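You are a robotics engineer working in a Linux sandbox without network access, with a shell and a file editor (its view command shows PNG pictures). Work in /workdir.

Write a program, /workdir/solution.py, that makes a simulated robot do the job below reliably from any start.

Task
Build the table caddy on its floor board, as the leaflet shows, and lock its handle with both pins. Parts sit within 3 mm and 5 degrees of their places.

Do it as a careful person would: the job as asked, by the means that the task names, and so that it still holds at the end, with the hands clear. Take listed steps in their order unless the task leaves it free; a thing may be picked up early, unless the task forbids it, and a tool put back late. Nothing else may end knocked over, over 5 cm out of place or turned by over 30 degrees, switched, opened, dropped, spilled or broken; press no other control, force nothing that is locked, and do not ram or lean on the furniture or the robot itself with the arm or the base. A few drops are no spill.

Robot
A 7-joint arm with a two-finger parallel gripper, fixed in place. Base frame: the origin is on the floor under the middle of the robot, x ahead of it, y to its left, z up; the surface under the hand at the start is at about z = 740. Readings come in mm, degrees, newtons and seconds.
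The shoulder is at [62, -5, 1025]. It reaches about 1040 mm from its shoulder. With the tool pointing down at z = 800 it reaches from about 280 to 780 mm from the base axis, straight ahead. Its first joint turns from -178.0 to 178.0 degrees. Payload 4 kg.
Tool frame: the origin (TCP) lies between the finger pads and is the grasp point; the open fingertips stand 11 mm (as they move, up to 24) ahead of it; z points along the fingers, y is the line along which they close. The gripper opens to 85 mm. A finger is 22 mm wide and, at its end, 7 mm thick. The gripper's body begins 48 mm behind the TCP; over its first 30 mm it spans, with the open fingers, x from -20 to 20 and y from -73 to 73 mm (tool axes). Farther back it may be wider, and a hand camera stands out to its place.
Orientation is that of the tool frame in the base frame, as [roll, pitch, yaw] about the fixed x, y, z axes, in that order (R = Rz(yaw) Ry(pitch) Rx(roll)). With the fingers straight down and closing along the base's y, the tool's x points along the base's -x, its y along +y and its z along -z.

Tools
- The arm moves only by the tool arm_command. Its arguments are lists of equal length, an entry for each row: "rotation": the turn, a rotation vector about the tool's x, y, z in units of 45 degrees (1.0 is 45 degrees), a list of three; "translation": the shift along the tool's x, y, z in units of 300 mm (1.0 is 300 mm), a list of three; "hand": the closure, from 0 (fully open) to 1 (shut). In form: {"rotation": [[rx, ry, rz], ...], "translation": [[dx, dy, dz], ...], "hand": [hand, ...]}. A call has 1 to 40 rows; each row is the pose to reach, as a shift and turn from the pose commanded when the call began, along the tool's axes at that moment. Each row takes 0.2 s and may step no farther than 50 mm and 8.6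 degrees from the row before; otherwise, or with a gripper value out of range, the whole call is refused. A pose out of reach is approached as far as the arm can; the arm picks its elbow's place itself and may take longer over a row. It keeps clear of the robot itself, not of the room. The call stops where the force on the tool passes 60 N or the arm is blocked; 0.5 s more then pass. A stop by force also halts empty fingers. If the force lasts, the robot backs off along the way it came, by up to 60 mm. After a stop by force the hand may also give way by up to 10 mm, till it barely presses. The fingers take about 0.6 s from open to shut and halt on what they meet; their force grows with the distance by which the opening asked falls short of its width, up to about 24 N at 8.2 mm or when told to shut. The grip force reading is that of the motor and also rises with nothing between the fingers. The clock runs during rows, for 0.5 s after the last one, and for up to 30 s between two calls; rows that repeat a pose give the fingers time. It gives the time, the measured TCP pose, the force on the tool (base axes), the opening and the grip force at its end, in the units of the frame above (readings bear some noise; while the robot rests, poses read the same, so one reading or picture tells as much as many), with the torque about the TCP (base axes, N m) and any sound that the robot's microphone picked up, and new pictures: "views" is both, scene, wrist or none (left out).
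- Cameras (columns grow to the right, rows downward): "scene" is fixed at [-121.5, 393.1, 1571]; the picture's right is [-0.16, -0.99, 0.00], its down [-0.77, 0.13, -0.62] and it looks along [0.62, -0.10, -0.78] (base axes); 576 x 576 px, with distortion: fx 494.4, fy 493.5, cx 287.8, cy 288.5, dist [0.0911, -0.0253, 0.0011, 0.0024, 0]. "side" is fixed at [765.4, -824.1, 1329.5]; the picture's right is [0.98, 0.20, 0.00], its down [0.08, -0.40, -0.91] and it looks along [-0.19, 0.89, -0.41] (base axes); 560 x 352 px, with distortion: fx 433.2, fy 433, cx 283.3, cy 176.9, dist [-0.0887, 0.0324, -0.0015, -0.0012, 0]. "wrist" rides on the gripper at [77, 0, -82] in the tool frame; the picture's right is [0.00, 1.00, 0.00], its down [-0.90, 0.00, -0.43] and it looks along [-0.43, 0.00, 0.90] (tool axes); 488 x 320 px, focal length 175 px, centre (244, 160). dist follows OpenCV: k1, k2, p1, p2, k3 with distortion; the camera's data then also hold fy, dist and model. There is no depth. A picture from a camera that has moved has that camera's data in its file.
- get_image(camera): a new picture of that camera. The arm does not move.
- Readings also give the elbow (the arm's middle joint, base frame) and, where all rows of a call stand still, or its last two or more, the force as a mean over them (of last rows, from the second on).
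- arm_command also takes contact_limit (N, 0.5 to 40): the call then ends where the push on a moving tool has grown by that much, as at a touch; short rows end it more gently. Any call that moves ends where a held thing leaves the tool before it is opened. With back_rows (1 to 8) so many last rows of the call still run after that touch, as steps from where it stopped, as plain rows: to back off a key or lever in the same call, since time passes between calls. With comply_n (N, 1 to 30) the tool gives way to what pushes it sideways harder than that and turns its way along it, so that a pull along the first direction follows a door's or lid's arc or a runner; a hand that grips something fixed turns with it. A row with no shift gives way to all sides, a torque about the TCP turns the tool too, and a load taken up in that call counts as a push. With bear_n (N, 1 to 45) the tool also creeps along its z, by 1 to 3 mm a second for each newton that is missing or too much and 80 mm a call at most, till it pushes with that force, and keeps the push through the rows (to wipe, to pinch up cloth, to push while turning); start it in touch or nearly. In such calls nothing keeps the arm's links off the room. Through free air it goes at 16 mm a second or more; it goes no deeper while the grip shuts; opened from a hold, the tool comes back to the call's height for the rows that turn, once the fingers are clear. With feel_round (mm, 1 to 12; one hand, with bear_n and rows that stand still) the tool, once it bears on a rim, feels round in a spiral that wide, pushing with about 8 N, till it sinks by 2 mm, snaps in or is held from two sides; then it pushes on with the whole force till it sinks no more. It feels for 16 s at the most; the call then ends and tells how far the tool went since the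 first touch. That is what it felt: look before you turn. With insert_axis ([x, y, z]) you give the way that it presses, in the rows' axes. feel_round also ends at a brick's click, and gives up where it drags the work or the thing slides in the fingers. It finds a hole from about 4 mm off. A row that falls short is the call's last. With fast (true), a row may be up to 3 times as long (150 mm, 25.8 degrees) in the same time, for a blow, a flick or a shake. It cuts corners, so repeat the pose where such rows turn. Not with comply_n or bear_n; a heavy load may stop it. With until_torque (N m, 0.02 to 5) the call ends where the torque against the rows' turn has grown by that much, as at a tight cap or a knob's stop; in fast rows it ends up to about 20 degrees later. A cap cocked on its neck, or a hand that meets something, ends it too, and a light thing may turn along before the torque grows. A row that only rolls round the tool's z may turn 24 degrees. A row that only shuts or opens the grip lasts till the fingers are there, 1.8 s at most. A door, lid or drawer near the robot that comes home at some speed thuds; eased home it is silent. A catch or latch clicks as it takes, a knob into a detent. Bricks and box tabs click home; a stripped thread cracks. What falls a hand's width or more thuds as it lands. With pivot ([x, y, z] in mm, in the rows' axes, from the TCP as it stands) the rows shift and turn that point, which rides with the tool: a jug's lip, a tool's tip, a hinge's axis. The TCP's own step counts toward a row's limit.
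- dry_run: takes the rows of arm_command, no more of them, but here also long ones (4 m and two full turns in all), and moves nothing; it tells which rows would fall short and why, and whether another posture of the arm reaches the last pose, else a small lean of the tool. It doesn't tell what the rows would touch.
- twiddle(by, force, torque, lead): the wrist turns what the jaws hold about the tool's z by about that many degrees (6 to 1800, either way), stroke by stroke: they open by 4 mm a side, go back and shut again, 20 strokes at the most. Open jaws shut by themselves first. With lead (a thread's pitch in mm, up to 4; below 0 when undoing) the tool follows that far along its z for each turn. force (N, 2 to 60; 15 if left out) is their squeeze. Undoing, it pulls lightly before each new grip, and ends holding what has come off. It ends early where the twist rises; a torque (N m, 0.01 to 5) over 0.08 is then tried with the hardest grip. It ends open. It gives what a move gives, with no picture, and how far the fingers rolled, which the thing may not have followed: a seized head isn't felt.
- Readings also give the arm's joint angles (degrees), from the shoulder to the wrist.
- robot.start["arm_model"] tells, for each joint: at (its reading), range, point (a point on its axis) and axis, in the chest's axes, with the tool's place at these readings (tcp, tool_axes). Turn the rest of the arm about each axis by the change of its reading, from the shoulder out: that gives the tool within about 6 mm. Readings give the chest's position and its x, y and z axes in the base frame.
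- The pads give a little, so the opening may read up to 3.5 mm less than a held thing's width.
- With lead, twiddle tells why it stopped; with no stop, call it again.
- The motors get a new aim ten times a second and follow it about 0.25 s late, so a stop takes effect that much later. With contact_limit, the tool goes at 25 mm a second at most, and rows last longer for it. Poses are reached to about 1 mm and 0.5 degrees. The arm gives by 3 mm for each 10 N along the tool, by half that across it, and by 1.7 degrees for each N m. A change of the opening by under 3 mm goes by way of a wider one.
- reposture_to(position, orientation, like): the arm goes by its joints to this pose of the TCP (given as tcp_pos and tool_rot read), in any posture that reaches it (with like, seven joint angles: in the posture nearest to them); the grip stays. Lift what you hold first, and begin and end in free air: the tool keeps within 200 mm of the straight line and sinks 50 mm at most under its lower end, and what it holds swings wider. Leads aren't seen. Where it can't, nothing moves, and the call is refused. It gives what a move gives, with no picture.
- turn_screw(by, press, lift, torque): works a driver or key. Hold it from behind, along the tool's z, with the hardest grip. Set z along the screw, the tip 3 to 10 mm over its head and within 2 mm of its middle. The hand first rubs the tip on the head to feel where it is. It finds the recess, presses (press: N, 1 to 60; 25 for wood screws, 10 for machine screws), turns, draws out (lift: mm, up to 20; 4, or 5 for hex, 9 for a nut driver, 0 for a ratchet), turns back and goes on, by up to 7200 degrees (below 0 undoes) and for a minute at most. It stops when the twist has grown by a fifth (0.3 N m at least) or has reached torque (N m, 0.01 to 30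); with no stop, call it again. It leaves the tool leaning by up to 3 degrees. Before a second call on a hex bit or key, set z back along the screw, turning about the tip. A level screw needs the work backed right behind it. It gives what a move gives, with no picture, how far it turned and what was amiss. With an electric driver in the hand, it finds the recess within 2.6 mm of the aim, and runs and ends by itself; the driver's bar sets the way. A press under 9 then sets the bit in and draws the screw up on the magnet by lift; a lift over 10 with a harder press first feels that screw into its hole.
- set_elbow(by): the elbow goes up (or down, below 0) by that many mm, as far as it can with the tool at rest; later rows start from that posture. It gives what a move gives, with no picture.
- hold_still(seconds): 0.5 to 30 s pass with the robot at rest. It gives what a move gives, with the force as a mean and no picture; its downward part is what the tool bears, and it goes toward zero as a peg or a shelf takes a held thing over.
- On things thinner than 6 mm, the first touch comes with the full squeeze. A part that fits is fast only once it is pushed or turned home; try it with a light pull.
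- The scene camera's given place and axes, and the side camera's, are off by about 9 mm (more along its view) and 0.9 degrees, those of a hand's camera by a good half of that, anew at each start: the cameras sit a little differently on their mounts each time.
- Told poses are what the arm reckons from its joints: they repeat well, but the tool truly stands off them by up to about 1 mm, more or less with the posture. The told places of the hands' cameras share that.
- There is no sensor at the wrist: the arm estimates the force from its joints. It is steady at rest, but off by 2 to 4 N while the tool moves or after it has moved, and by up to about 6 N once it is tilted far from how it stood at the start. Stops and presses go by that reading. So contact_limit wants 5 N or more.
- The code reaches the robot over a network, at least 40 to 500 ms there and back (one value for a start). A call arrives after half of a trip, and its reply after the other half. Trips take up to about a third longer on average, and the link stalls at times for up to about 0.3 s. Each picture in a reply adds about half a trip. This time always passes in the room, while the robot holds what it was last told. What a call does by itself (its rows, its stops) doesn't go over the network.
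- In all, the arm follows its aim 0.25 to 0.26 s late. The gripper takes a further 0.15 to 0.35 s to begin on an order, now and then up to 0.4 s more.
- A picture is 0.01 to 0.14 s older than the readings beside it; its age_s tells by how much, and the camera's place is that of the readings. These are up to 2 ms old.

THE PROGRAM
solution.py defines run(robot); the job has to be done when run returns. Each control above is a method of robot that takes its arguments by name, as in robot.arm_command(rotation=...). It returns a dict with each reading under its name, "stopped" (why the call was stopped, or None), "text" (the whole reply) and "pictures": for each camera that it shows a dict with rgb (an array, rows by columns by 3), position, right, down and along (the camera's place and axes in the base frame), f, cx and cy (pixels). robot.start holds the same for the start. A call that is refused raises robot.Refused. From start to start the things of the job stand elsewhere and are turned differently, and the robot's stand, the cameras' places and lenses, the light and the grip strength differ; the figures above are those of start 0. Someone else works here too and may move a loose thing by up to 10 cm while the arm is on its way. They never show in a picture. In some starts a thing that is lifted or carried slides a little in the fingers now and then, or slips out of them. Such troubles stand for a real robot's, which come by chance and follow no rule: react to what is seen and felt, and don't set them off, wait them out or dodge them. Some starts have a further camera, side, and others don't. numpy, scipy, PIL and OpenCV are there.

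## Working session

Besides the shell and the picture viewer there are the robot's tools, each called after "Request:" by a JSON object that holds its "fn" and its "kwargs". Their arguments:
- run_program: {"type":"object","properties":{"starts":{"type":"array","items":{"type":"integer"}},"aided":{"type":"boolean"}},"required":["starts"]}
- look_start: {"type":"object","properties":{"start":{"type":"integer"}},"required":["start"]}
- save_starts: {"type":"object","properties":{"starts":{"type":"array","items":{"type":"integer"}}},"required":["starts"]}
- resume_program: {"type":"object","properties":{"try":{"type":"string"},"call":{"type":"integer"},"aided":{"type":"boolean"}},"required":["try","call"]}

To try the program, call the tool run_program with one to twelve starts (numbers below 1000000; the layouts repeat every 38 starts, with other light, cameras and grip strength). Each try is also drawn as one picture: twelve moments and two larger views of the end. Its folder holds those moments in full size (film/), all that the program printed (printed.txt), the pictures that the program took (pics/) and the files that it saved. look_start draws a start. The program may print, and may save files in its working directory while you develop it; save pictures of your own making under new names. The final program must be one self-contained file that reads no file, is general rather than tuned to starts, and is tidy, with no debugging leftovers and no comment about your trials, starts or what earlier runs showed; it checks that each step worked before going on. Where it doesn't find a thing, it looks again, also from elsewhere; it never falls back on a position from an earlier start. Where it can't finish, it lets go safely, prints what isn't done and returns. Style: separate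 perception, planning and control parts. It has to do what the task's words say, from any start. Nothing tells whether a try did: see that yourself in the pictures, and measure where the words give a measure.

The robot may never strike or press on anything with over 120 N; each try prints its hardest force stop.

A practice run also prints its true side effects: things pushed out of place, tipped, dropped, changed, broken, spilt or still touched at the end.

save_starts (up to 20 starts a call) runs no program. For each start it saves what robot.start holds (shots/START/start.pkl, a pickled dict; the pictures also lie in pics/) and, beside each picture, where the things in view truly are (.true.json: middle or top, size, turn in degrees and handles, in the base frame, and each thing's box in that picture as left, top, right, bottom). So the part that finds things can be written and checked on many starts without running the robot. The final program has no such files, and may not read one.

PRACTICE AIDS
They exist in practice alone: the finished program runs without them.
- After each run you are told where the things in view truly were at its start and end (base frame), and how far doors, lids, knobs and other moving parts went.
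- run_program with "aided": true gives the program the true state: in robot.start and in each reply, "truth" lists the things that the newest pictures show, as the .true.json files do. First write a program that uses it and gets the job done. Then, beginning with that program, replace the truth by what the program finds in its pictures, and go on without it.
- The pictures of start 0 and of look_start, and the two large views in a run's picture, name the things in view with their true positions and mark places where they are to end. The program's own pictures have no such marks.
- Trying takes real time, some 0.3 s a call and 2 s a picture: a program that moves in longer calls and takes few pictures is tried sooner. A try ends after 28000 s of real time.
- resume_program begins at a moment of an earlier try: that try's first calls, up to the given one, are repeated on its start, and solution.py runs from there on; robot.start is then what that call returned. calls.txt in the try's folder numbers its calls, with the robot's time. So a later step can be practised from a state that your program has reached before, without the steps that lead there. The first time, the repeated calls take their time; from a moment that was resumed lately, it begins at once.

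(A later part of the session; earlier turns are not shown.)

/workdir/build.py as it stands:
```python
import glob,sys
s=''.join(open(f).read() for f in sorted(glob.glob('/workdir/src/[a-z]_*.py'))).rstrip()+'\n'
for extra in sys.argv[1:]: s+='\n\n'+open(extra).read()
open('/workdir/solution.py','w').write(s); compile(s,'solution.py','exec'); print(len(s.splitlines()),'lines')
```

```bash
cd /workdir && cat lg.sh && cat src/g_job.py
```

```text
#!/bin/bash
# lg.sh run [from] [to]
awk -v a=${2:-0} -v b=${3:-99999} '{n=substr($0,2,index($0,"]")-2); split(n,x," "); if (substr($0,1,1)!="[" || (x[1]>=a && x[1]<=b)) print}' runs/$1/log.txt | grep -v "arm_command.*w [0-9.]* *$" | grep -v set_elbow | sed 's/  */ /g; s/\[ /[/g; s/stopped in row//; s/: the force on the tool.*/ touch/' | awk '!s[$0]++' | cut -c1-160
# ======================================================================================
# The job
# ======================================================================================

STEPS = {END_BOARD: "end board", RAIL: "side rail", DIVIDER: "divider", BAR: "handle bar", PIN: "locking pin"}
BALANCED_X = SLOT_X - 3     # the middle of a bar that is balanced in one end board
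MOST_SETBACKS = 50
MOST_MOVES = 100


class Job(Worker):
    """The leaflet's steps, in their order."""

    def __init__(self, robot):
        super().__init__(robot)
        self.first_views = [self.view(name, picture) for name, picture in robot.start["pictures"].items()]
        self.centrings = 0

    # ---- finding things

    def survey(self):
        """Finds everything on the table and corrects the cameras' places."""
        scene, arm = self.scene, self.arm
        camera = next(view for view in self.first_views if view.name == "scene").pose
        spot = apply(camera, Z * (TABLE_Z - camera[2, 3]) / camera[2, 2])
        spot = scene.floor_guesses(self.first_views, spot, 450)[0][:3, 3]
        arm.glide(shifted(arm.pose, (LOOKOUT_Z - arm.pose[2, 3]) * Z), step=30)
        if self.contorted():
            self.straighten_arm()
        side = np.sign(arm.joints[6])
        for scale in (1.0, 1.0, 0.85, 1.15):
            views = []
            for swing, roll, inward in ((0, 150, 0.9), (-8, 70, 1), (8, -70, 1)):
                with contextlib.suppress(Trouble):
                    beside = apply(flat(0, 0, 0, swing * side), spot) * inward * scale
                    views += self.look_from_above(beside, roll * side)
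            if len(views) > len(scene.mounts):
                if scene.align_cameras(views, spot) and np.linalg.norm(scene.floor.middle() - spot) < 130:
                    break
                spot = scene.floor.middle()
            side = -side
        else:
            raise GiveUp("the floor board is nowhere to be seen")
        for body in (scene.kits["end kit"], scene.leaflet, scene.kits["rail kit"], scene.bar):
            if not scene.find(body, views, scene.floor.middle(), 520):
                body.put(scene.floor.pose)
                self.seek(body, views)
            scene.calibrate(views)
        for roll in (-140, -50, 45, 140):
            with contextlib.suppress(Trouble):
                self.travel(self.lookout(scene.floor.middle(), 900, roll * side))
                views += self.look(["wrist"])
        scene.calibrate(views)

    # ---- what is done and what is not

    def sitter(self, shape, parent, local):
        """The part that sits in a seat, if any."""
        for part in self.scene.parts.values():
            if part.shape is shape and part.parent is parent:
                gaps = [gap(part.local @ twin, local) for twin in shape.twins]
                if any(distance < 3 and angle < 5 for distance, angle in gaps):
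                    return part
        return None

    def open_seats(self, shape):
        return [seat for seat in self.scene.seats(shape) if not self.sitter(shape, *seat)]

    def spare(self, shape):
        seated = [self.sitter(shape, *seat) for seat in self.scene.seats(shape)]
        return [part for part in self.scene.parts.values() if part.shape is shape and part not in seated]

    def undone(self):
        return [shape for shape in STEPS if self.open_seats(shape)]

    def off_centre(self, limit, most_tries):
        """Whether the handle bar is to be centred once more."""
        return abs(self.scene.bar.local[0, 3]) > limit and self.centrings < most_tries

    # ---- the steps

    def fetch(self, parts, goals):
        """Gets one of the parts into the hand, a loose one first. Returns the station that it is to be brought to."""
        choices = [[self.held]] if self.held else [[part for part in parts if (part.parent is None) is loose]
                                                   for loose in (True, False)]
        for choice in filter(None, choices):
            move = self.planner.next_move(choice, goals, self.grasp if self.held else None)
            if move:
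                if not self.held:
                    self.take(*move[:2])
                return move[2]
        raise Stuck(f"no way to bring the {(self.held or parts[0]).name} to its place")

    def fit_part(self, shape):
        """Puts an end board, a slat or a pin in from above. A pin leans away from the end board till it is past it."""
        goals = [[Station(local, parent, depth=SEAT_DEPTH[shape], lean=Y * 5 * np.sign(local[0, 3]) * (shape is PIN))]
                 for parent, local in self.open_seats(shape)]
        self.put(self.fetch(self.spare(shape), goals))

    def start_handle(self):
        """Pushes the bar through one end board till it is balanced there."""
        floor, bar = self.scene.floor, self.scene.bar
        entries = [Station(flat(-side * BALANCED_X, 0, HOLE_Z), floor, side * X, depth=134) for side in (1, -1)]
        station = self.fetch([bar], [entries])
        if station.parent is not floor:
            return self.put(station)
        self.hover(station)
        self.enter_hole(station)
        self.slide(station)
        self.let_go(station)

    def push_handle(self):
        """Takes the bar that hangs in an end board and pushes it on: through the other one, or just to the middle."""
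        floor, bar = self.scene.floor, self.scene.bar
        offset, begin = bar.local[0, 3], Station(bar.local, floor)
        target = np.sign(offset) * BALANCED_X if abs(offset) > BALANCED_X + 15 else 0.0
        level = min((flat(target, 0, HOLE_Z) @ twin for twin in BAR.twins), key=lambda seat: gap(seat, bar.local)[1])
        home = Station(level, floor, -np.sign(offset) * X, depth=36, run=abs(offset - target))
        grasp = self.planner.cheapest(bar, *self.planner.taking(bar), [home])[1]
        if grasp is None:
            raise Stuck("no way to push the handle bar through")
        self.take(bar, grasp)
        self.measure_hold(home, self.look())
        if not target and abs(offset) > 55:
            self.slide(Station(shifted(level, -45 * home.local_way), floor, home.local_way))
        if not target and abs(offset) > 25:
            try:
                self.enter_hole(home)
            except Trouble:
                if self.held:       # back to where it is balanced
                    self.ease_to(self.carrying(begin.pose))
                    self.let_go(begin)
                raise
        self.centrings += abs(offset) <= 25
        self.slide(home)
        if not target:
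            self.rock(home, 9.0 if len(self.scene.family(bar)) == 1 else 2.5)
        self.let_go(home)
        if not target:
            views = self.look_from_above(floor.middle(), 80 * np.sign(self.arm.joints[6]))
            self.check_on(bar, views, bar_shifted=True)

    def next_step(self):
        """Does the next move that the leaflet asks for. Returns False if there is none."""
        bar, undone = self.scene.bar, self.undone()
        if not undone:
            return False
        if bar.parent is self.scene.floor and bar.local[2, 2] < 0:      # the face that lies on top takes the pins
            bar.put(bar.pose @ pose(rotation=turn(X * 180)), bar.parent)
        if self.held and self.held.shape is not undone[0]:
            self.set_down()
        elif undone[0] is PIN and len(self.open_seats(PIN)) == 2 and not self.held and self.off_centre(1.3, 2):
            self.push_handle()
        elif undone[0] is not BAR:
            self.fit_part(undone[0])
        elif bar.parent is self.scene.floor:
            self.push_handle()
        else:
            self.start_handle()
        return True

    def centre_handle(self):
        """Sets the pinned bar right if the pins have drawn it aside. Returns whether it was touched."""
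        if self.off_centre(1.6, 4):
            with contextlib.suppress(Stuck):
                self.push_handle()
                return True
        return False

    def inspect(self):
        """Checks each part of the caddy from above, with the hand well clear."""
        floor, side = self.scene.floor, np.sign(self.arm.joints[6])
        views = self.look_from_above(floor.middle(), 80 * side) + self.look_from_above(floor.middle(), -80 * side)
        for part in self.scene.parts.values():
            if not self.scene.confirmed(views, [part]) or part.shape is END_BOARD:
                self.check_on(part, views, bar_shifted=True)

    def recover(self, trouble):
        """Finds again whatever has moved or is lost; after other trouble, checks on everything."""
        scene = self.scene
        if self.held is scene.bar and len(scene.bearings()):
            self.leave_threaded()
        lost = [body for body in (scene.floor, *scene.parts.values()) if body not in scene.things()]
        if isinstance(trouble, Moved):
            lost += [trouble.body] * (trouble.body not in lost)
        elif self.held and (isinstance(trouble, Stuck) or self.grasp.rough
                            or isinstance(trouble, Slipped) and self.held.shape is PIN):
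            return self.get_rid_of_part()
        elif not lost:
            views = self.look_from_above(scene.floor.middle(), 60 * np.sign(self.arm.joints[6]))
            if self.held:
                if not scene.follow_hold(self.held, views).seen:
                    return self.get_rid_of_part()
                self.grasp = Grasp(self.held.shape, inverse(self.held.anchor), self.grasp.width)
            roots = {part.lineage()[-1] for part in scene.parts.values()} - {scene.hand} | {scene.floor}
            lost = [root for root in scene.things() if root in roots
                    and (not scene.follow_up(root, views, bar_shifted=True)
                         or isinstance(trouble, Stuck) and root in scene.parts.values())]
        for body in lost:
            before = body.pose
            self.seek(body)
            if isinstance(trouble, Moved) and body is trouble.body and gap(before, body.pose)[0] < 3:
                self.planner.failures.append(self.aim)      # it has not moved, so the fault lies with that pose

    def build(self):
        trouble, setbacks = None, 0
        for _ in range(MOST_MOVES):
            try:
                if trouble:
                    self.recover(trouble)
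                    trouble = None
                if not self.next_step():
                    self.inspect()
                    if not self.undone() and not self.centre_handle():
                        return
            except Trouble as setback:
                trouble, setbacks = setback, setbacks + setback.weight
                if isinstance(setback, Stuck):
                    self.planner.failures.clear()
                elif not isinstance(setback, Moved):
                    self.planner.failures.append(self.aim)
                if setbacks > MOST_SETBACKS:
                    break
        raise GiveUp(str(trouble or "the parts do not stay in their places"))

    def set_down(self):
        """Puts the held part into a holder or onto the table."""
        rest = self.planner.cheapest(self.held, [self.grasp], np.zeros(1), self.planner.rests(self.held))[2]
        if rest is None:
            raise Stuck(f"no place to set the {self.held.name} down")
        self.put(rest)

    def get_rid_of_part(self):
        """Lays the held part down as it hangs in the fingers."""
        places = self.planner.open_places(self.held, [self.held.pose[:3, :3]])
        station = self.planner.cheapest(self.held, [self.grasp], np.zeros(1), places)[2]
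        spot, ground = self.planner.free_spots(self.held, 1)[0]
        self.lay_down(station or Station(resting_pose(self.held.shape, self.held.pose[:3, :3], ground + 20, spot)))

    def stand_down(self):
        """Puts down whatever is held and takes the hand away."""
        for way in (self.set_down, self.get_rid_of_part):
            with contextlib.suppress(Trouble):
                if self.held:
                    way()
        with contextlib.suppress(Trouble):
            self.travel(self.lookout(self.arm.pose[:3, 3], LOOKOUT_Z, 0))


def run(robot):
    job = Job(robot)
    try:
        job.survey()
        job.build()
        print("The caddy is built and its handle is locked with both pins.")
    except Exception as reason:     # whatever it is, the robot must not be left holding a part
        job.stand_down()
        missing = [f"{len(job.open_seats(shape))} x {STEPS[shape]}" for shape in job.undone()]
        print(f"Stopped: {reason}. Not done: {', '.join(missing + ['the final check'])}.")
```

```bash
cd /workdir && cat src/f_control.py
```

```text
# ======================================================================================
# Control
# ======================================================================================

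class Trouble(Exception):
    """A step did not go as it should."""
    weight = 1      # toward giving up


class Moved(Trouble):
    """A thing is not where it was thought to be."""

    def __init__(self, body):
        super().__init__(f"the {body.name} is not where it was")
        self.body = body


class Slipped(Trouble):
    """It is not known how the held part sits in the fingers."""


class Misfit(Trouble):
    """A part does not go into its place."""
    weight = 5


class Stuck(Trouble):
    """The planner knows no way on."""
    weight = 6


class GiveUp(Exception):
    """The job cannot be finished."""


LOOKOUT_Z = 1040.0      # over all that is on the table, with the wrist under the shelf
RETRY_OFFSETS = [(0, 0), (0, 0), (0, 1.4), (0, -1.4), (1.3, 0), (-1.3, 0), (1.2, 1.4), (-1.2, -1.4), (1.2, -1.4),
                 (-1.2, 1.4), (0, 2.8), (0, -2.8), (2.6, 0), (-2.6, 0)]
SLIDING_WAYS = [(24, 2.0, 0.6), (14, 2.0, 1.8), (14, 3.5, -1.0), (14, 0.5, 2.5)]     # the bar's stroke, dip and lift


class Arm:
    """The robot's arm and hand. Every move is given from the measured pose, so that errors don't add up."""

    def __init__(self, robot):
        self.robot, self.closure, self.hand = robot, 0.0, Body("hand", None)
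        self.note(robot.start)

    def note(self, reply):
        self.pose = pose(reply["tcp_pos"], Rotation.from_euler("xyz", reply["tool_rot"], degrees=True).as_matrix())
        self.hand.local = self.pose
        self.width = float(np.clip(reply["width"], 0, FULL_OPENING))
        self.joints, self.elbow = reply["joint angles"], np.array(reply["elbow"], float)
        self.stopped = reply.get("stopped")

    def call(self, control, **arguments):
        try:
            self.note(getattr(self.robot, control)(**arguments))
        except self.robot.Refused as refusal:
            raise Trouble(f"the robot refused a move: {refusal}") from refusal

    def follow(self, path, **options):
        """Goes through these tool poses, a row each. Returns False if the arm was stopped on the way."""
        path, origin = list(path), self.pose
        while path:
            rows = [inverse(origin) @ tool for tool in path[:40]]
            turns = [turn_vector(row[:3, :3]) for row in rows]
            count = next((i for i, vector in enumerate(turns) if np.linalg.norm(vector) > 165), len(rows))
            self.call("arm_command", rotation=[(vector / 45).tolist() for vector in turns[:count]],
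                      translation=[(row[:3, 3] / 300).tolist() for row in rows[:count]],
                      hand=[self.closure] * count, views="none", **options)
            if self.stopped:
                return False
            origin, path = path[count - 1], path[count:]
        return True

    def glide(self, goal, step=15.0, **options):
        """A straight move."""
        first, last = tool_coordinates(self.pose), tool_coordinates(goal)
        last[5] = first[5] + wrap(last[5] - first[5])
        return self.follow(smooth_path([first, last], step, 4.0), **options)

    def settle(self, goal, tries=2):
        """Takes up what friction in the joints has left of a move."""
        for _ in range(tries):
            distance, angle = gap(self.pose, goal)
            if distance > 0.35 or angle > 0.15:
                self.glide(goal)

    def set_opening(self, width):
        widths, closures = (0, 8.3, 17.3, 25.3, 41.9, 67.8, FULL_OPENING), (1, 0.9, 0.8, 0.7, 0.5, 0.2, 0)
        self.closure = float(np.interp(width, widths, closures))
        self.follow([self.pose] * 3)

    def rest(self):
        self.call("hold_still", seconds=0.5)

    def picture(self, camera):
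        return self.robot.get_image(camera=camera)["pictures"][camera]


class Worker:
    """The skills: looking, travelling, taking a part and putting it somewhere."""

    def __init__(self, robot):
        self.arm, self.reach = Arm(robot), Reach(robot.start)
        self.scene = Scene(robot.start, self.arm.hand)
        self.planner = Planner(self.scene, self.reach, np.array(robot.start["pictures"]["scene"]["position"], float))
        self.held, self.grasp = None, None
        self.aim = np.eye(4)        # the tool pose at which the present move is to take or leave a part

    # ---- looking

    def view(self, name, picture):
        tool = self.arm.pose
        boxes = hand_boxes(round(self.arm.width)).grown(1.5).moved(tool)
        if name == "wrist":
            eye = np.array([picture["position"]], float)
            boxes = boxes.subset([boxes.subset(i).distance_to(eye)[0] > 8 for i in range(len(boxes.centre))])
        else:
            ends = (apply(tool, -self.reach.hand * Z), self.reach.shoulder)
            boxes = Boxes.join([boxes] + [Boxes.beam(end, self.arm.elbow, Z, 55, 55, 45) for end in ends])
        return self.scene.view(name, picture, boxes)

    def look(self, cameras=("wrist", "scene")):
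        self.arm.rest()
        self.check_hold()
        return [self.view(name, self.arm.picture(name)) for name in cameras]

    def lookout(self, spot, height, roll):
        """A tool pose over a spot, drawn in as far as the arm needs, with the last joint at about `roll`."""
        azimuth = self.reach.azimuth(spot)
        radius = max(np.linalg.norm(spot[:2] - self.reach.shoulder[:2]), 340)
        while True:
            tool = pose(self.reach.polar(radius, azimuth, height), turn(Z * (azimuth + roll)) @ POINTING_DOWN)
            if self.planner.arm_room(tool) > 35 or radius < 340:
                return tool
            radius -= 15

    def look_from_above(self, spot, roll):
        hanging = apply(self.scene.in_hand(self.held), self.held.shape.corners)[:, 2].max() if self.held else 0
        tool = self.lookout(spot, LOOKOUT_Z + max(0, hanging - 70), roll)
        self.travel(tool)
        if self.contorted() and not self.held:
            self.straighten_arm()
            self.travel(tool)
        return self.look(self.scene.mounts)

    def seek(self, body, views=()):
        """Finds a thing that is not where it was thought to be, looking from further places if need be."""
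        scene, spot, side = self.scene, body.middle(), np.sign(self.arm.joints[6])
        near_views, is_part = [view for view in views if view.name == "wrist"], body in scene.parts.values()
        for swing, roll in ((0, 60), (0, 150), (0, -60), (-22, -140), (22, -90), (-40, 0), (40, 90)):
            try:
                fresh = self.look_from_above(apply(flat(0, 0, 0, swing), spot), roll * side)
            except Moved:
                raise
            except Trouble:
                continue
            if near_views and is_part and body not in scene.things():
                scene.review(near_views + fresh)
            if near_views and scene.locate(body, near_views + fresh, spot, 300 if swing == 0 else 520):
                if body.parent or not is_part or self.held:
                    return
                fresh += self.views_around(body.middle())
                if scene.find(body, fresh, body.middle(), 60 + np.max(body.shape.high - body.shape.low) / 2):
                    return scene.review(fresh)
            near_views += [view for view in fresh if view.name == "wrist"]
        raise GiveUp(f"the {body.name} is nowhere to be seen")

    def views_around(self, spot):
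        """Pictures of a spot from close by and from several sides."""
        views, side = [], np.sign(self.arm.joints[6])
        for roll in (120, 20, -80):
            for height in (150, 230):
                tool = self.lookout(spot, spot[2] + height, roll * side)
                if hand_boxes(round(self.arm.width)).moved(tool).clearance(self.planner.obstacles()) > 25:
                    with contextlib.suppress(Trouble):
                        self.travel(tool)
                        views += self.look()
                        break
        return views

    def check_on(self, body, views, bar_shifted=False):
        """Makes sure that a thing at rest is where it is thought to be."""
        before = body.pose
        if not self.scene.follow_up(body, views, bar_shifted):
            raise Moved(body)
        distance, angle = gap(before, body.pose)
        if distance > 9 or angle > 5:
            raise Trouble(f"the {body.name} has shifted")

    def check_hold(self):
        """Notices a part that has left the fingers."""
        if self.held and not self.grasp.holds(self.arm.width):
            part, self.held = self.held, None
            part.put(part.pose)
            self.scene.placed.discard(part)
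            self.arm.set_opening(self.grasp.width + 2 * FINGER_ROOMS[-1])
            if self.arm.pose[2, 3] < LOOKOUT_Z - 50:
                self.arm.glide(self.arm.pose @ pose(-self.grasp.standoff * Z), step=10.0)
            raise Moved(part)

    # ---- moving

    def raise_elbow(self):
        """The arm lets its elbow drift aside, while the planner reckons with it up."""
        sag = self.reach.joints(self.arm.pose[None])[1][0, 2] - self.arm.elbow[2]
        if sag > 20:
            self.arm.call("set_elbow", by=min(sag, 300))
            self.check_hold()

    def contorted(self):
        """Whether the arm is far from the posture in which its hand plainly points down."""
        joints = self.arm.joints
        return joints[1] < 0 or joints[5] < 0 or abs(joints[2]) > 60 or abs(joints[4]) > 45

    def straighten_arm(self):
        """High over the table, brings the arm into the elbow-up posture that the planner reckons with."""
        place = self.lookout(self.arm.pose[:3, 3], LOOKOUT_Z, 0)[:3, 3]
        azimuth = self.reach.azimuth(place)
        self.arm.call("reposture_to", position=place.tolist(), orientation=[180, 0, azimuth + 120],
                      like=[azimuth, 20, 0, 80, 0, 80, 120])

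    def make_room(self):
        """Where there is no path, goes a little way up, or once it is high, toward where the arm has room."""
        way = self.lookout(self.arm.pose[:3, 3], LOOKOUT_Z, 0)[:3, 3] - self.arm.pose[:3, 3]
        way = way[2] * Z if way[2] > 60 else way
        self.feel_to(shifted(self.arm.pose, unit(way) * min(np.linalg.norm(way), 40)))

    def travel(self, goal):
        """Takes the hand to a pose through free air."""
        for _ in range(3):
            path = self.planner.route(self.arm.pose, goal, round(self.arm.width), self.held, self.arm.joints[6])
            if path is not None:
                arrived = self.arm.follow(path)
                self.check_hold()
                if not arrived:
                    break
                self.raise_elbow()
                distance, angle = gap(self.arm.pose, goal)
                if distance < 8 and angle < 4:
                    return
            if not self.held and self.arm.pose[2, 3] > LOOKOUT_Z - 25 and (path is None or self.contorted()):
                self.straighten_arm()
            elif path is None:
                self.make_room()
        raise Trouble("the arm did not get through")

    def ease_to(self, goal):
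        """A slow, straight move."""
        self.arm.glide(goal, step=6.0)
        self.check_hold()

    def feel_to(self, goal, limit=8.0):
        """A straight move that ends at a touch. Returns how far it fell short."""
        self.arm.glide(goal, step=5.0, contact_limit=limit)
        self.check_hold()
        return gap(self.arm.pose, goal)[0]

    def carrying(self, frame):
        """The tool pose that brings the held part to this pose."""
        return frame @ inverse(self.scene.in_hand(self.held))

    # ---- taking and putting

    def take(self, part, grasp):
        arm, scene, source = self.arm, self.scene, self.planner.source_of(part)
        self.aim = source.pose @ grasp.tool
        opening = self.planner.opening(self.aim, grasp, self.planner.obstacles(part))[0]
        arm.set_opening(opening)
        self.travel(self.aim @ pose(-grasp.standoff * Z))
        self.check_on(part, self.look())
        tool = part.pose @ grasp.tool
        arm.glide(tool @ pose((8 - grasp.standoff) * Z))
        if self.feel_to(tool @ pose(-8 * Z)) > 3 or self.feel_to(tool) > 3:
            arm.glide(tool @ pose(-grasp.standoff * Z))
            raise Moved(part)
        arm.settle(tool)
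        miss = inverse(tool) @ arm.pose
        arm.set_opening(0)
        if not grasp.holds(arm.width):
            if arm.width < 3:
                scene.empty_spots.append(part.middle())
            arm.set_opening(opening)
            arm.glide(tool @ pose(-grasp.standoff * Z))
            raise Moved(part)
        part.anchor = inverse(grasp.tool @ in_pad_plane(miss))
        scene.hang(part)
        self.held, self.grasp = part, grasp
        self.planner.laid_down.discard(part)
        if source.run:
            self.ease_to(shifted(arm.pose, -source.run * source.way_in))

    def measure_hold(self, station, views, refine=True):
        """Corrects where the held part sits in the fingers and makes sure that it can still get to its station."""
        part = self.held
        hold = self.scene.follow_hold(part, views, refine)
        if not hold.seen:
            raise Slipped(f"the {part.name} is not seen where it should be in the fingers")
        if hold.slid:
            self.grasp = Grasp(part.shape, inverse(part.anchor), self.grasp.width)
            if np.isinf(self.planner.costs(part, station, [self.grasp])[0]):
                raise Trouble(f"the {part.name} has slid too far in the fingers")
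        return hold

    def show_hold(self, station):
        """Shows the fixed cameras how the held part hangs in the fingers, and comes back."""
        part = self.held
        self.travel(self.planner.display(self.hovering(station), round(self.arm.width), part))
        self.measure_hold(station, self.look(self.scene.mounts))
        part.anchor = in_pad_plane(self.scene.in_hand(part) @ inverse(part.anchor)) @ part.anchor
        self.scene.hang(part)
        self.hover(station)

    def hovering(self, station):
        """The tool pose that holds the part before a station; higher over a socket, as far as the arm reaches."""
        extras = (35, 18, 0) if station.way_in[2] < -0.9 else (0,)
        tools = np.array([self.carrying(station.short_of(station.run + extra)) for extra in extras])
        return next((tool for tool, margin in zip(tools, self.reach.judge(tools)[0]) if margin > 8), tools[-1])

    def hover(self, station):
        self.aim = self.carrying(station.pose)
        self.travel(self.hovering(station))

    def line_up(self, station):
        """Measures the held part and its station, and brings the part to just before the way in."""
        near = shown = False
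        for _ in range(7):
            views = self.look()
            refine = not (near and self.held.shape is PIN)      # a pin's tip merges with the hole
            hold = self.measure_hold(station, views, refine)
            if station.parent:
                self.check_on(station.parent, views)
            if hold.unclear and (hold.slid or not shown and not near):
                self.show_hold(station)
                near, shown = False, True
                continue
            near = not hold.slid
            goal = self.carrying(station.short_of(station.depth + 5)) if near else self.hovering(station)
            distance, angle = gap(self.arm.pose, goal)
            self.ease_to(goal)
            if near and distance < 2 and angle < 0.8:
                return

    def push_in(self, station, offset):
        """Moves the held part along its way in till it meets something."""
        stages = np.arange(station.depth + 1.5, 4, -9.0 if np.any(station.lean) else -16.5)
        for distance in np.append(stages, -6):
            goal = shifted(self.carrying(station.short_of(distance)), offset)
            if self.feel_to(goal, 9.0) > 3 and distance > 0:
                break
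            if distance > station.depth:
                self.arm.settle(goal)
            elif distance > LAP:
                self.wiggle(goal, 7 * station.way_in, 1.8 * station.pose[:3, 1])
        if self.held.shape is not PIN and 2.5 <= self.to_go(station) < station.depth - 3:
            self.push_home(station)

    def wiggle(self, tool, way, sway):
        """Goes on from a tool pose, swaying, so that the held part does not stay caught on a rim."""
        self.arm.follow(shifted(tool, row / 24 * way + np.sin(row * np.pi / 3) * sway) for row in range(1, 25))
        self.check_hold()

    def push_home(self, station):
        """A part that stops halfway in may have swung in the fingers. If it is past the rims, it is pushed on."""
        hold = self.measure_hold(station, self.look())
        if hold.slid and not hold.unclear and self.proud(station) < LAP - 3:
            self.set_straight(station)
            self.feel_to(self.carrying(station.short_of(-6)), 9.0)
            if self.to_go(station) >= 2.5:
                self.measure_hold(station, self.look())

    def to_go(self, station):
        """How far the held part has yet to go along its way in."""
        return (station.pose - self.held.pose)[:3, 3] @ station.way_in

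    def proud(self, station):
        """The same for that corner of it that has farthest to go."""
        return (apply(station.pose - self.held.pose, self.held.shape.corners) @ station.way_in).max()

    def set_straight(self, station):
        self.ease_to(self.carrying(station.short_of(max(self.proud(station), 0) + 2)))

    def draw_out(self, station):
        """Takes the held part back out of its socket: straight, or it would wedge and lift the caddy."""
        self.set_straight(station)
        self.ease_to(self.carrying(station.short_of(station.depth + 8)))
        self.ease_to(self.hovering(station))

    def is_home(self, station):
        """Whether the held part has gone all the way in. A pin that stops on a rim tells by that how low it hangs."""
        part, short = self.held, self.to_go(station)
        if part.shape is not PIN:
            return short < 2.5
        if short < 5:
            return not (station.parent and short < -2.8)    # else its head has met nothing
        if abs(short - station.depth) < 8:
            felt = shifted(part.pose, (short - station.depth + 0.4) * station.way_in)
            part.anchor = shifted(part.anchor, (inverse(self.arm.pose) @ felt - part.anchor)[:3, 3])
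            self.scene.hang(part)
        return False

    def put(self, station):
        """Lowers the held part into a station and lets go of it there."""
        if self.grasp.rough:
            return self.lay_down(station)
        self.hover(station)
        for x, y in RETRY_OFFSETS:
            self.line_up(station)
            try:
                self.push_in(station, station.pose[:3, :3] @ (x, y, 0))
                if self.is_home(station):
                    return self.let_go(station)
            finally:
                if self.held:
                    self.draw_out(station)
        raise Misfit(f"the {self.held.name} does not go in")

    def lay_down(self, station):
        """Lowers the held part over a free spot, however it hangs in the fingers, till it touches, and lets go."""
        self.hover(station)
        self.feel_to(shifted(self.carrying(station.pose), -25 * Z), 7.0)
        self.planner.laid_down.add(self.held)
        self.let_go(Station(self.held.pose))

    def enter_hole(self, station):
        """Brings the tip of the held bar into an end board. A miss shows as the light caddy gives way."""
        for across, up in RETRY_OFFSETS[1:7]:
            self.line_up(station)
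            offset = station.frame[:3, :3] @ (0, across, up + 0.5)     # the board can rise, but it can't sink
            ready, back = (shifted(self.carrying(station.short_of(station.depth + way)), offset) for way in (1.5, 8))
            self.ease_to(ready)
            self.arm.settle(ready)
            self.wiggle(ready, 19 * station.way_in, 1.5 * Z)
            if self.scene.follow_drag(self.look()) < 3:
                return
            self.ease_to(back)
        raise Misfit("the handle bar does not go into its hole")

    def slide(self, station):
        """Pushes the held bar on to a station, stroke by stroke. Where it jams, the light caddy goes along.

        An end board leans with the bar that rubs in it, so a bar that runs through just one goes with its tip dipped
        and a little high. Through both it goes level and a little low, or it would carry the caddy.
        """
        side = np.sign(station.local[0, 3])
        hole, hinge = pose((side * SLOT_X, 0, HOLE_Z)), np.cross(Z, station.local_way) * abs(side)

        def tool(left, dip, lift):
            local = shifted(station.local, (lift if side else -lift) * Z - left * station.local_way)
            return self.carrying(station.frame @ hole @ pose(rotation=turn(hinge * dip)) @ inverse(hole) @ local)

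        for stroke, dip, lift in SLIDING_WAYS:
            self.ease_to(tool(self.to_go(station), dip, lift))
            for _ in range(int(150 / stroke)):
                left = self.to_go(station) - stroke
                short = self.feel_to(tool(left if left > 4 else 0, dip, lift), 7.0)
                if self.scene.follow_drag(self.look()) > 4 or short > 4:
                    break
                if self.to_go(station) < 4:
                    return self.ease_to(self.carrying(station.pose))
            self.ease_to(tool(self.to_go(station) + 7, dip, lift))
        self.leave_threaded()
        raise Misfit("the handle bar jams in its hole")

    def leave_threaded(self):
        """Lets go of the bar where it is in the end boards."""
        floor = self.scene.floor
        self.let_go(Station(inverse(floor.pose) @ self.held.pose, floor))

    def rock(self, station, stroke):
        """The end boards lean with the bar that rubs in them: ever shorter strokes leave them upright round it."""
        strokes = [0] + [reach * (-1) ** i for i, reach in enumerate(np.arange(stroke, 1.5, -0.8))] + [0, 0]
        self.arm.follow(self.carrying(station.short_of(-way))
                        for way in np.interp(np.arange(0, len(strokes) - 1, 0.2), range(len(strokes)), strokes))
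        self.check_hold()
        self.arm.settle(self.carrying(station.pose))

    def let_go(self, station):
        part, self.held = self.held, None
        tool = self.arm.pose
        part.put(station.pose, station.parent)
        self.scene.placed.add(part)
        self.arm.set_opening(self.planner.opening(tool, self.grasp, self.planner.obstacles(part))[0])
        self.arm.glide(tool @ pose(-self.grasp.standoff * Z), step=10.0)
        self.check_on(part, self.look(), bar_shifted=part.shape is BAR)
```

```bash
cd /workdir && grep -n "DRAG" runs/038_start541/log.txt | head; grep -n -i "shifted\|trouble" runs/038_start541/log.txt | head; cat runs/038_start541/printed.txt | tail -20
```

```text
98:[224   421] DRAG 1.6 lean [np.float64(3.3), np.float64(3.2)] bar [-207.24    0.99  144.63]
101:[229   427] DRAG 0.6 lean [np.float64(-1.9), np.float64(-1.6)] bar [-183.72   -1.11  149.82]
104:[233   432] DRAG 1.8 lean [np.float64(0.2), np.float64(-0.0)] bar [-156.25   -0.98  152.62]
107:[237   437] DRAG 1.0 lean [np.float64(3.8), np.float64(3.2)] bar [-131.81    0.03  147.68]
110:[241   442] DRAG 19.3 lean [np.float64(2.8), np.float64(0.0)] bar [-131.94   -0.55  146.77]
113:[247   450] DRAG 0.4 lean [np.float64(3.8), np.float64(3.2)] bar [-124.57   -0.14  147.  ]
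116:[251   455] DRAG 0.2 lean [np.float64(3.6), np.float64(3.2)] bar [-110.83    0.25  146.92]
119:[255   459] DRAG 0.2 lean [np.float64(4.0), np.float64(3.2)] bar [-96.64   0.3  146.98]
122:[259   464] DRAG 0.8 lean [np.float64(3.4), np.float64(1.6)] bar [-92.91   0.48 146.27]
135:[289   508] DRAG 0.2 lean [np.float64(-0.0), np.float64(-0.2)] bar [-77.62  -0.02 145.04]
124:[265   472] TROUBLE the handle bar has shifted
The caddy is built and its handle is locked with both pins.
troubles: 1 ['265:handle bar has shifted'] t 722.5
```

```bash
cd /workdir && ./lg.sh 038_start541 215 300; ls runs/038_start541 | head -30; python summ.py 038
```

```text
[216 407] hold handle bar True 0.0 slid [-1.44 0.2 -0.99 -0. 1.13 -0.02] wr0.79/82 sc0.98/44 
[216 407] follow_up floor board True moved [0.2 -0.01 -0.08 0. -0.03 -0.03] wr0.00/0 sc1.00/34 
[224 421] follow_up floor board True moved [-1.4 0.85 -0. -0.03 0.03 0.6 ] wr0.00/0 sc1.00/40 
[224 421] DRAG 1.6 lean [np.float64(3.3), np.float64(3.2)] bar [-207.24 0.99 144.63]
[229 427] follow_up floor board True moved [0.54 0.18 0. -0.04 -0.01 -0.34] wr1.00/5 sc0.96/48 
[229 427] DRAG 0.6 lean [np.float64(-1.9), np.float64(-1.6)] bar [-183.72 -1.11 149.82]
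[233 432] follow_up floor board True moved [1.8 -0.18 0. -0.27 -1.81 -0.16] wr1.00/18 sc0.96/57 
[233 432] DRAG 1.8 lean [np.float64(0.2), np.float64(-0.0)] bar [-156.25 -0.98 152.62]
[237 437] follow_up floor board True moved [-1. -0.11 0.03 -0.06 0.13 -0.02] wr1.00/19 sc0.94/62 
[237 437] DRAG 1.0 lean [np.float64(3.8), np.float64(3.2)] bar [-131.81 0.03 147.68]
[238 441] arm_command 7 [429.7 202.1 916.9] F [-1.8 1.3 -0.5] w 16.0  7 touch
[241 442] follow_up floor board True moved [19.26 0.78 -0.53 0.08 0.16 0.25] wr1.00/18 sc0.93/59 
[241 442] DRAG 19.3 lean [np.float64(2.8), np.float64(0.0)] bar [-131.94 -0.55 146.77]
[247 450] follow_up floor board True moved [-0.38 0.04 0.01 -0.01 0.1 -0.06] wr1.00/19 sc0.66/61 
[247 450] DRAG 0.4 lean [np.float64(3.8), np.float64(3.2)] bar [-124.57 -0.14 147. ]
[251 455] follow_up floor board True moved [-0.05 -0.16 -0. -0.04 0.08 0.02] wr1.00/20 sc0.97/60 
[251 455] DRAG 0.2 lean [np.float64(3.6), np.float64(3.2)] bar [-110.83 0.25 146.92]
[255 459] follow_up floor board True moved [-0.22 -0.06 0. 0.01 0.09 0.15] wr0.95/21 sc0.79/58 
[255 459] DRAG 0.2 lean [np.float64(4.0), np.float64(3.2)] bar [-96.64 0.3 146.98]
[259 464] follow_up floor board True moved [0.82 0.12 -0.02 0.03 0.12 -0.02] wr0.95/22 sc1.00/57 
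[259 464] DRAG 0.8 lean [np.float64(3.4), np.float64(1.6)] bar [-92.91 0.48 146.27]
[265 472] follow_up handle bar True moved [-10.95 -0.77 0.03 0.7 -1.13 -0.16] barx -104.4 wr0.91/133 sc0.96/74 
[265 472] TROUBLE the handle bar has shifted
[270 478] follow_up floor board True moved [-0.27 0.42 -0. 0.04 0.28 0.03] barx -101.1 sc0.96/56 wr0.88/50 si0.96/48 
[270 478] follow_up end kit True moved [-0.25 0.23 -0.82 0.05 -0.02 0.07] barx -101.1 sc0.92/205 wr0.94/86 si0.96/207 
[270 478] TAKE handle bar w16 tip[56. 0. -10.] tilt4
[275 489] follow_up handle bar True moved [-0.32 -0.54 0.38 -0.56 -0.06 -0.08] barx -101.4 wr0.99/99 sc0.99/78 
[281 500] taken w 16.0 [61.2 32. 35.5 93.2 -24.3 60.4 -108.6]
[284 502] hold handle bar True 0.0 slid [-0.54 0.4 0.23 0.01 0.21 -0.24] wr0.95/59 sc1.00/70 
[289 508] follow_up floor board True moved [0.17 -0.07 0. -0.03 0.02 -0.03] wr0.83/6 sc0.96/56 
[289 508] DRAG 0.2 lean [np.float64(-0.0), np.float64(-0.2)] bar [-77.62 -0.02 145.04]
[293 513] follow_up floor board True moved [0.04 -0.17 0. -0.03 0.01 0.01] wr0.00/0 sc0.96/57 
[293 513] DRAG 0.2 lean [np.float64(-0.1), np.float64(-0.2)] bar [-53.84 -0.2 143.85]
[297 517] follow_up floor board True moved [-0.36 0.37 -0. 0.01 0. -0. ] wr0.00/0 sc0.96/56 
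[297 517] DRAG 0.5 lean [np.float64(-0.1), np.float64(0.2)] bar [-44.26 -0.68 143.66]
[298 521] ENTER [0. 0. 145. 0. 0. 0.] w16 tip[56. 0. -10.] tilt0
calls.txt
d035_up.pkl
d046_hold.pkl
d046_up.pkl
d050_hold.pkl
d050_up.pkl
d060_up.pkl
d065_up.pkl
d076_hold.pkl
d076_up.pkl
d080_hold.pkl
d080_up.pkl
d090_up.pkl
d095_up.pkl
d106_hold.pkl
d106_up.pkl
d110_hold.pkl
d110_up.pkl
d123_up.pkl
d129_up.pkl
d140_hold.pkl
d140_up.pkl
d144_hold.pkl
d144_up.pkl
d157_up.pkl
d164_up.pkl
d175_hold.pkl
d175_up.pkl
d179_hold.pkl
d179_up.pkl
536  e. e. s. s. d~10H~10x18~10~10. hE hE h p. p.  cpu 90.8
537  e~10. e. s. s. d. hE~10 hE p. p.  cpu 83.8
538 R e. e. s. s. d. hE hE p. p.  cpu 78.2
539  e~10. e. s. s. d. h[213:handle bar] hE hE px23x24. p.  cpu 96.4
540  e~10. e. s. s. d. hED2D2 hE p. p.  cpu 83.7
541 R e. e. s. s. d. hE~10D19[265:handle bar has shifted] hE px22. p.  cpu 91.0
542  e. e. s. s. d~10. hE hE p. px22.  cpu 83.9
543 R e~10~10. e. s[114:side rail 2] s. s~10. d. hE hE p. p<thud'>[386:pin 1] p.  cpu 111.
544  e. e. s. s. d. hE hE h p. p.  cpu 89.0
545  e. e. s. s. d~10~10~10. hE~10 hE px23. p.  cpu 85.3
567  e. e. s. s. d. hE hE p. p.  cpu 80.4
570  e. e. s. s. d. hE~10 hE p. p.  cpu 83.7
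```

```bash
cd /workdir && python build.py && wc -l solution.py && grep -n "open(\|pickle\|imwrite\|print(" solution.py && python -m pyflakes solution.py 2>&1 | head; python -c "import solution"; awk 'length>120' solution.py | wc -l; md5sum solution.py
```

```text
2679 lines
2679 solution.py
1772:            _, pinch, station = self.into_the_open(askew[0])
1785:            yield ((*self.into_the_open(part), part) for part in parts if part.parent is None)
1789:    def into_the_open(self, part):
2675:        print("The caddy is built and its handle is locked with both pins.")
2679:        print(f"Stopped: {reason}. Not done: {', '.join(missing + ['the final check'])}.")
python3.13: No module named pyflakes
0
25e04512ce9813870145bbb9ac5ec683  solution.py
```

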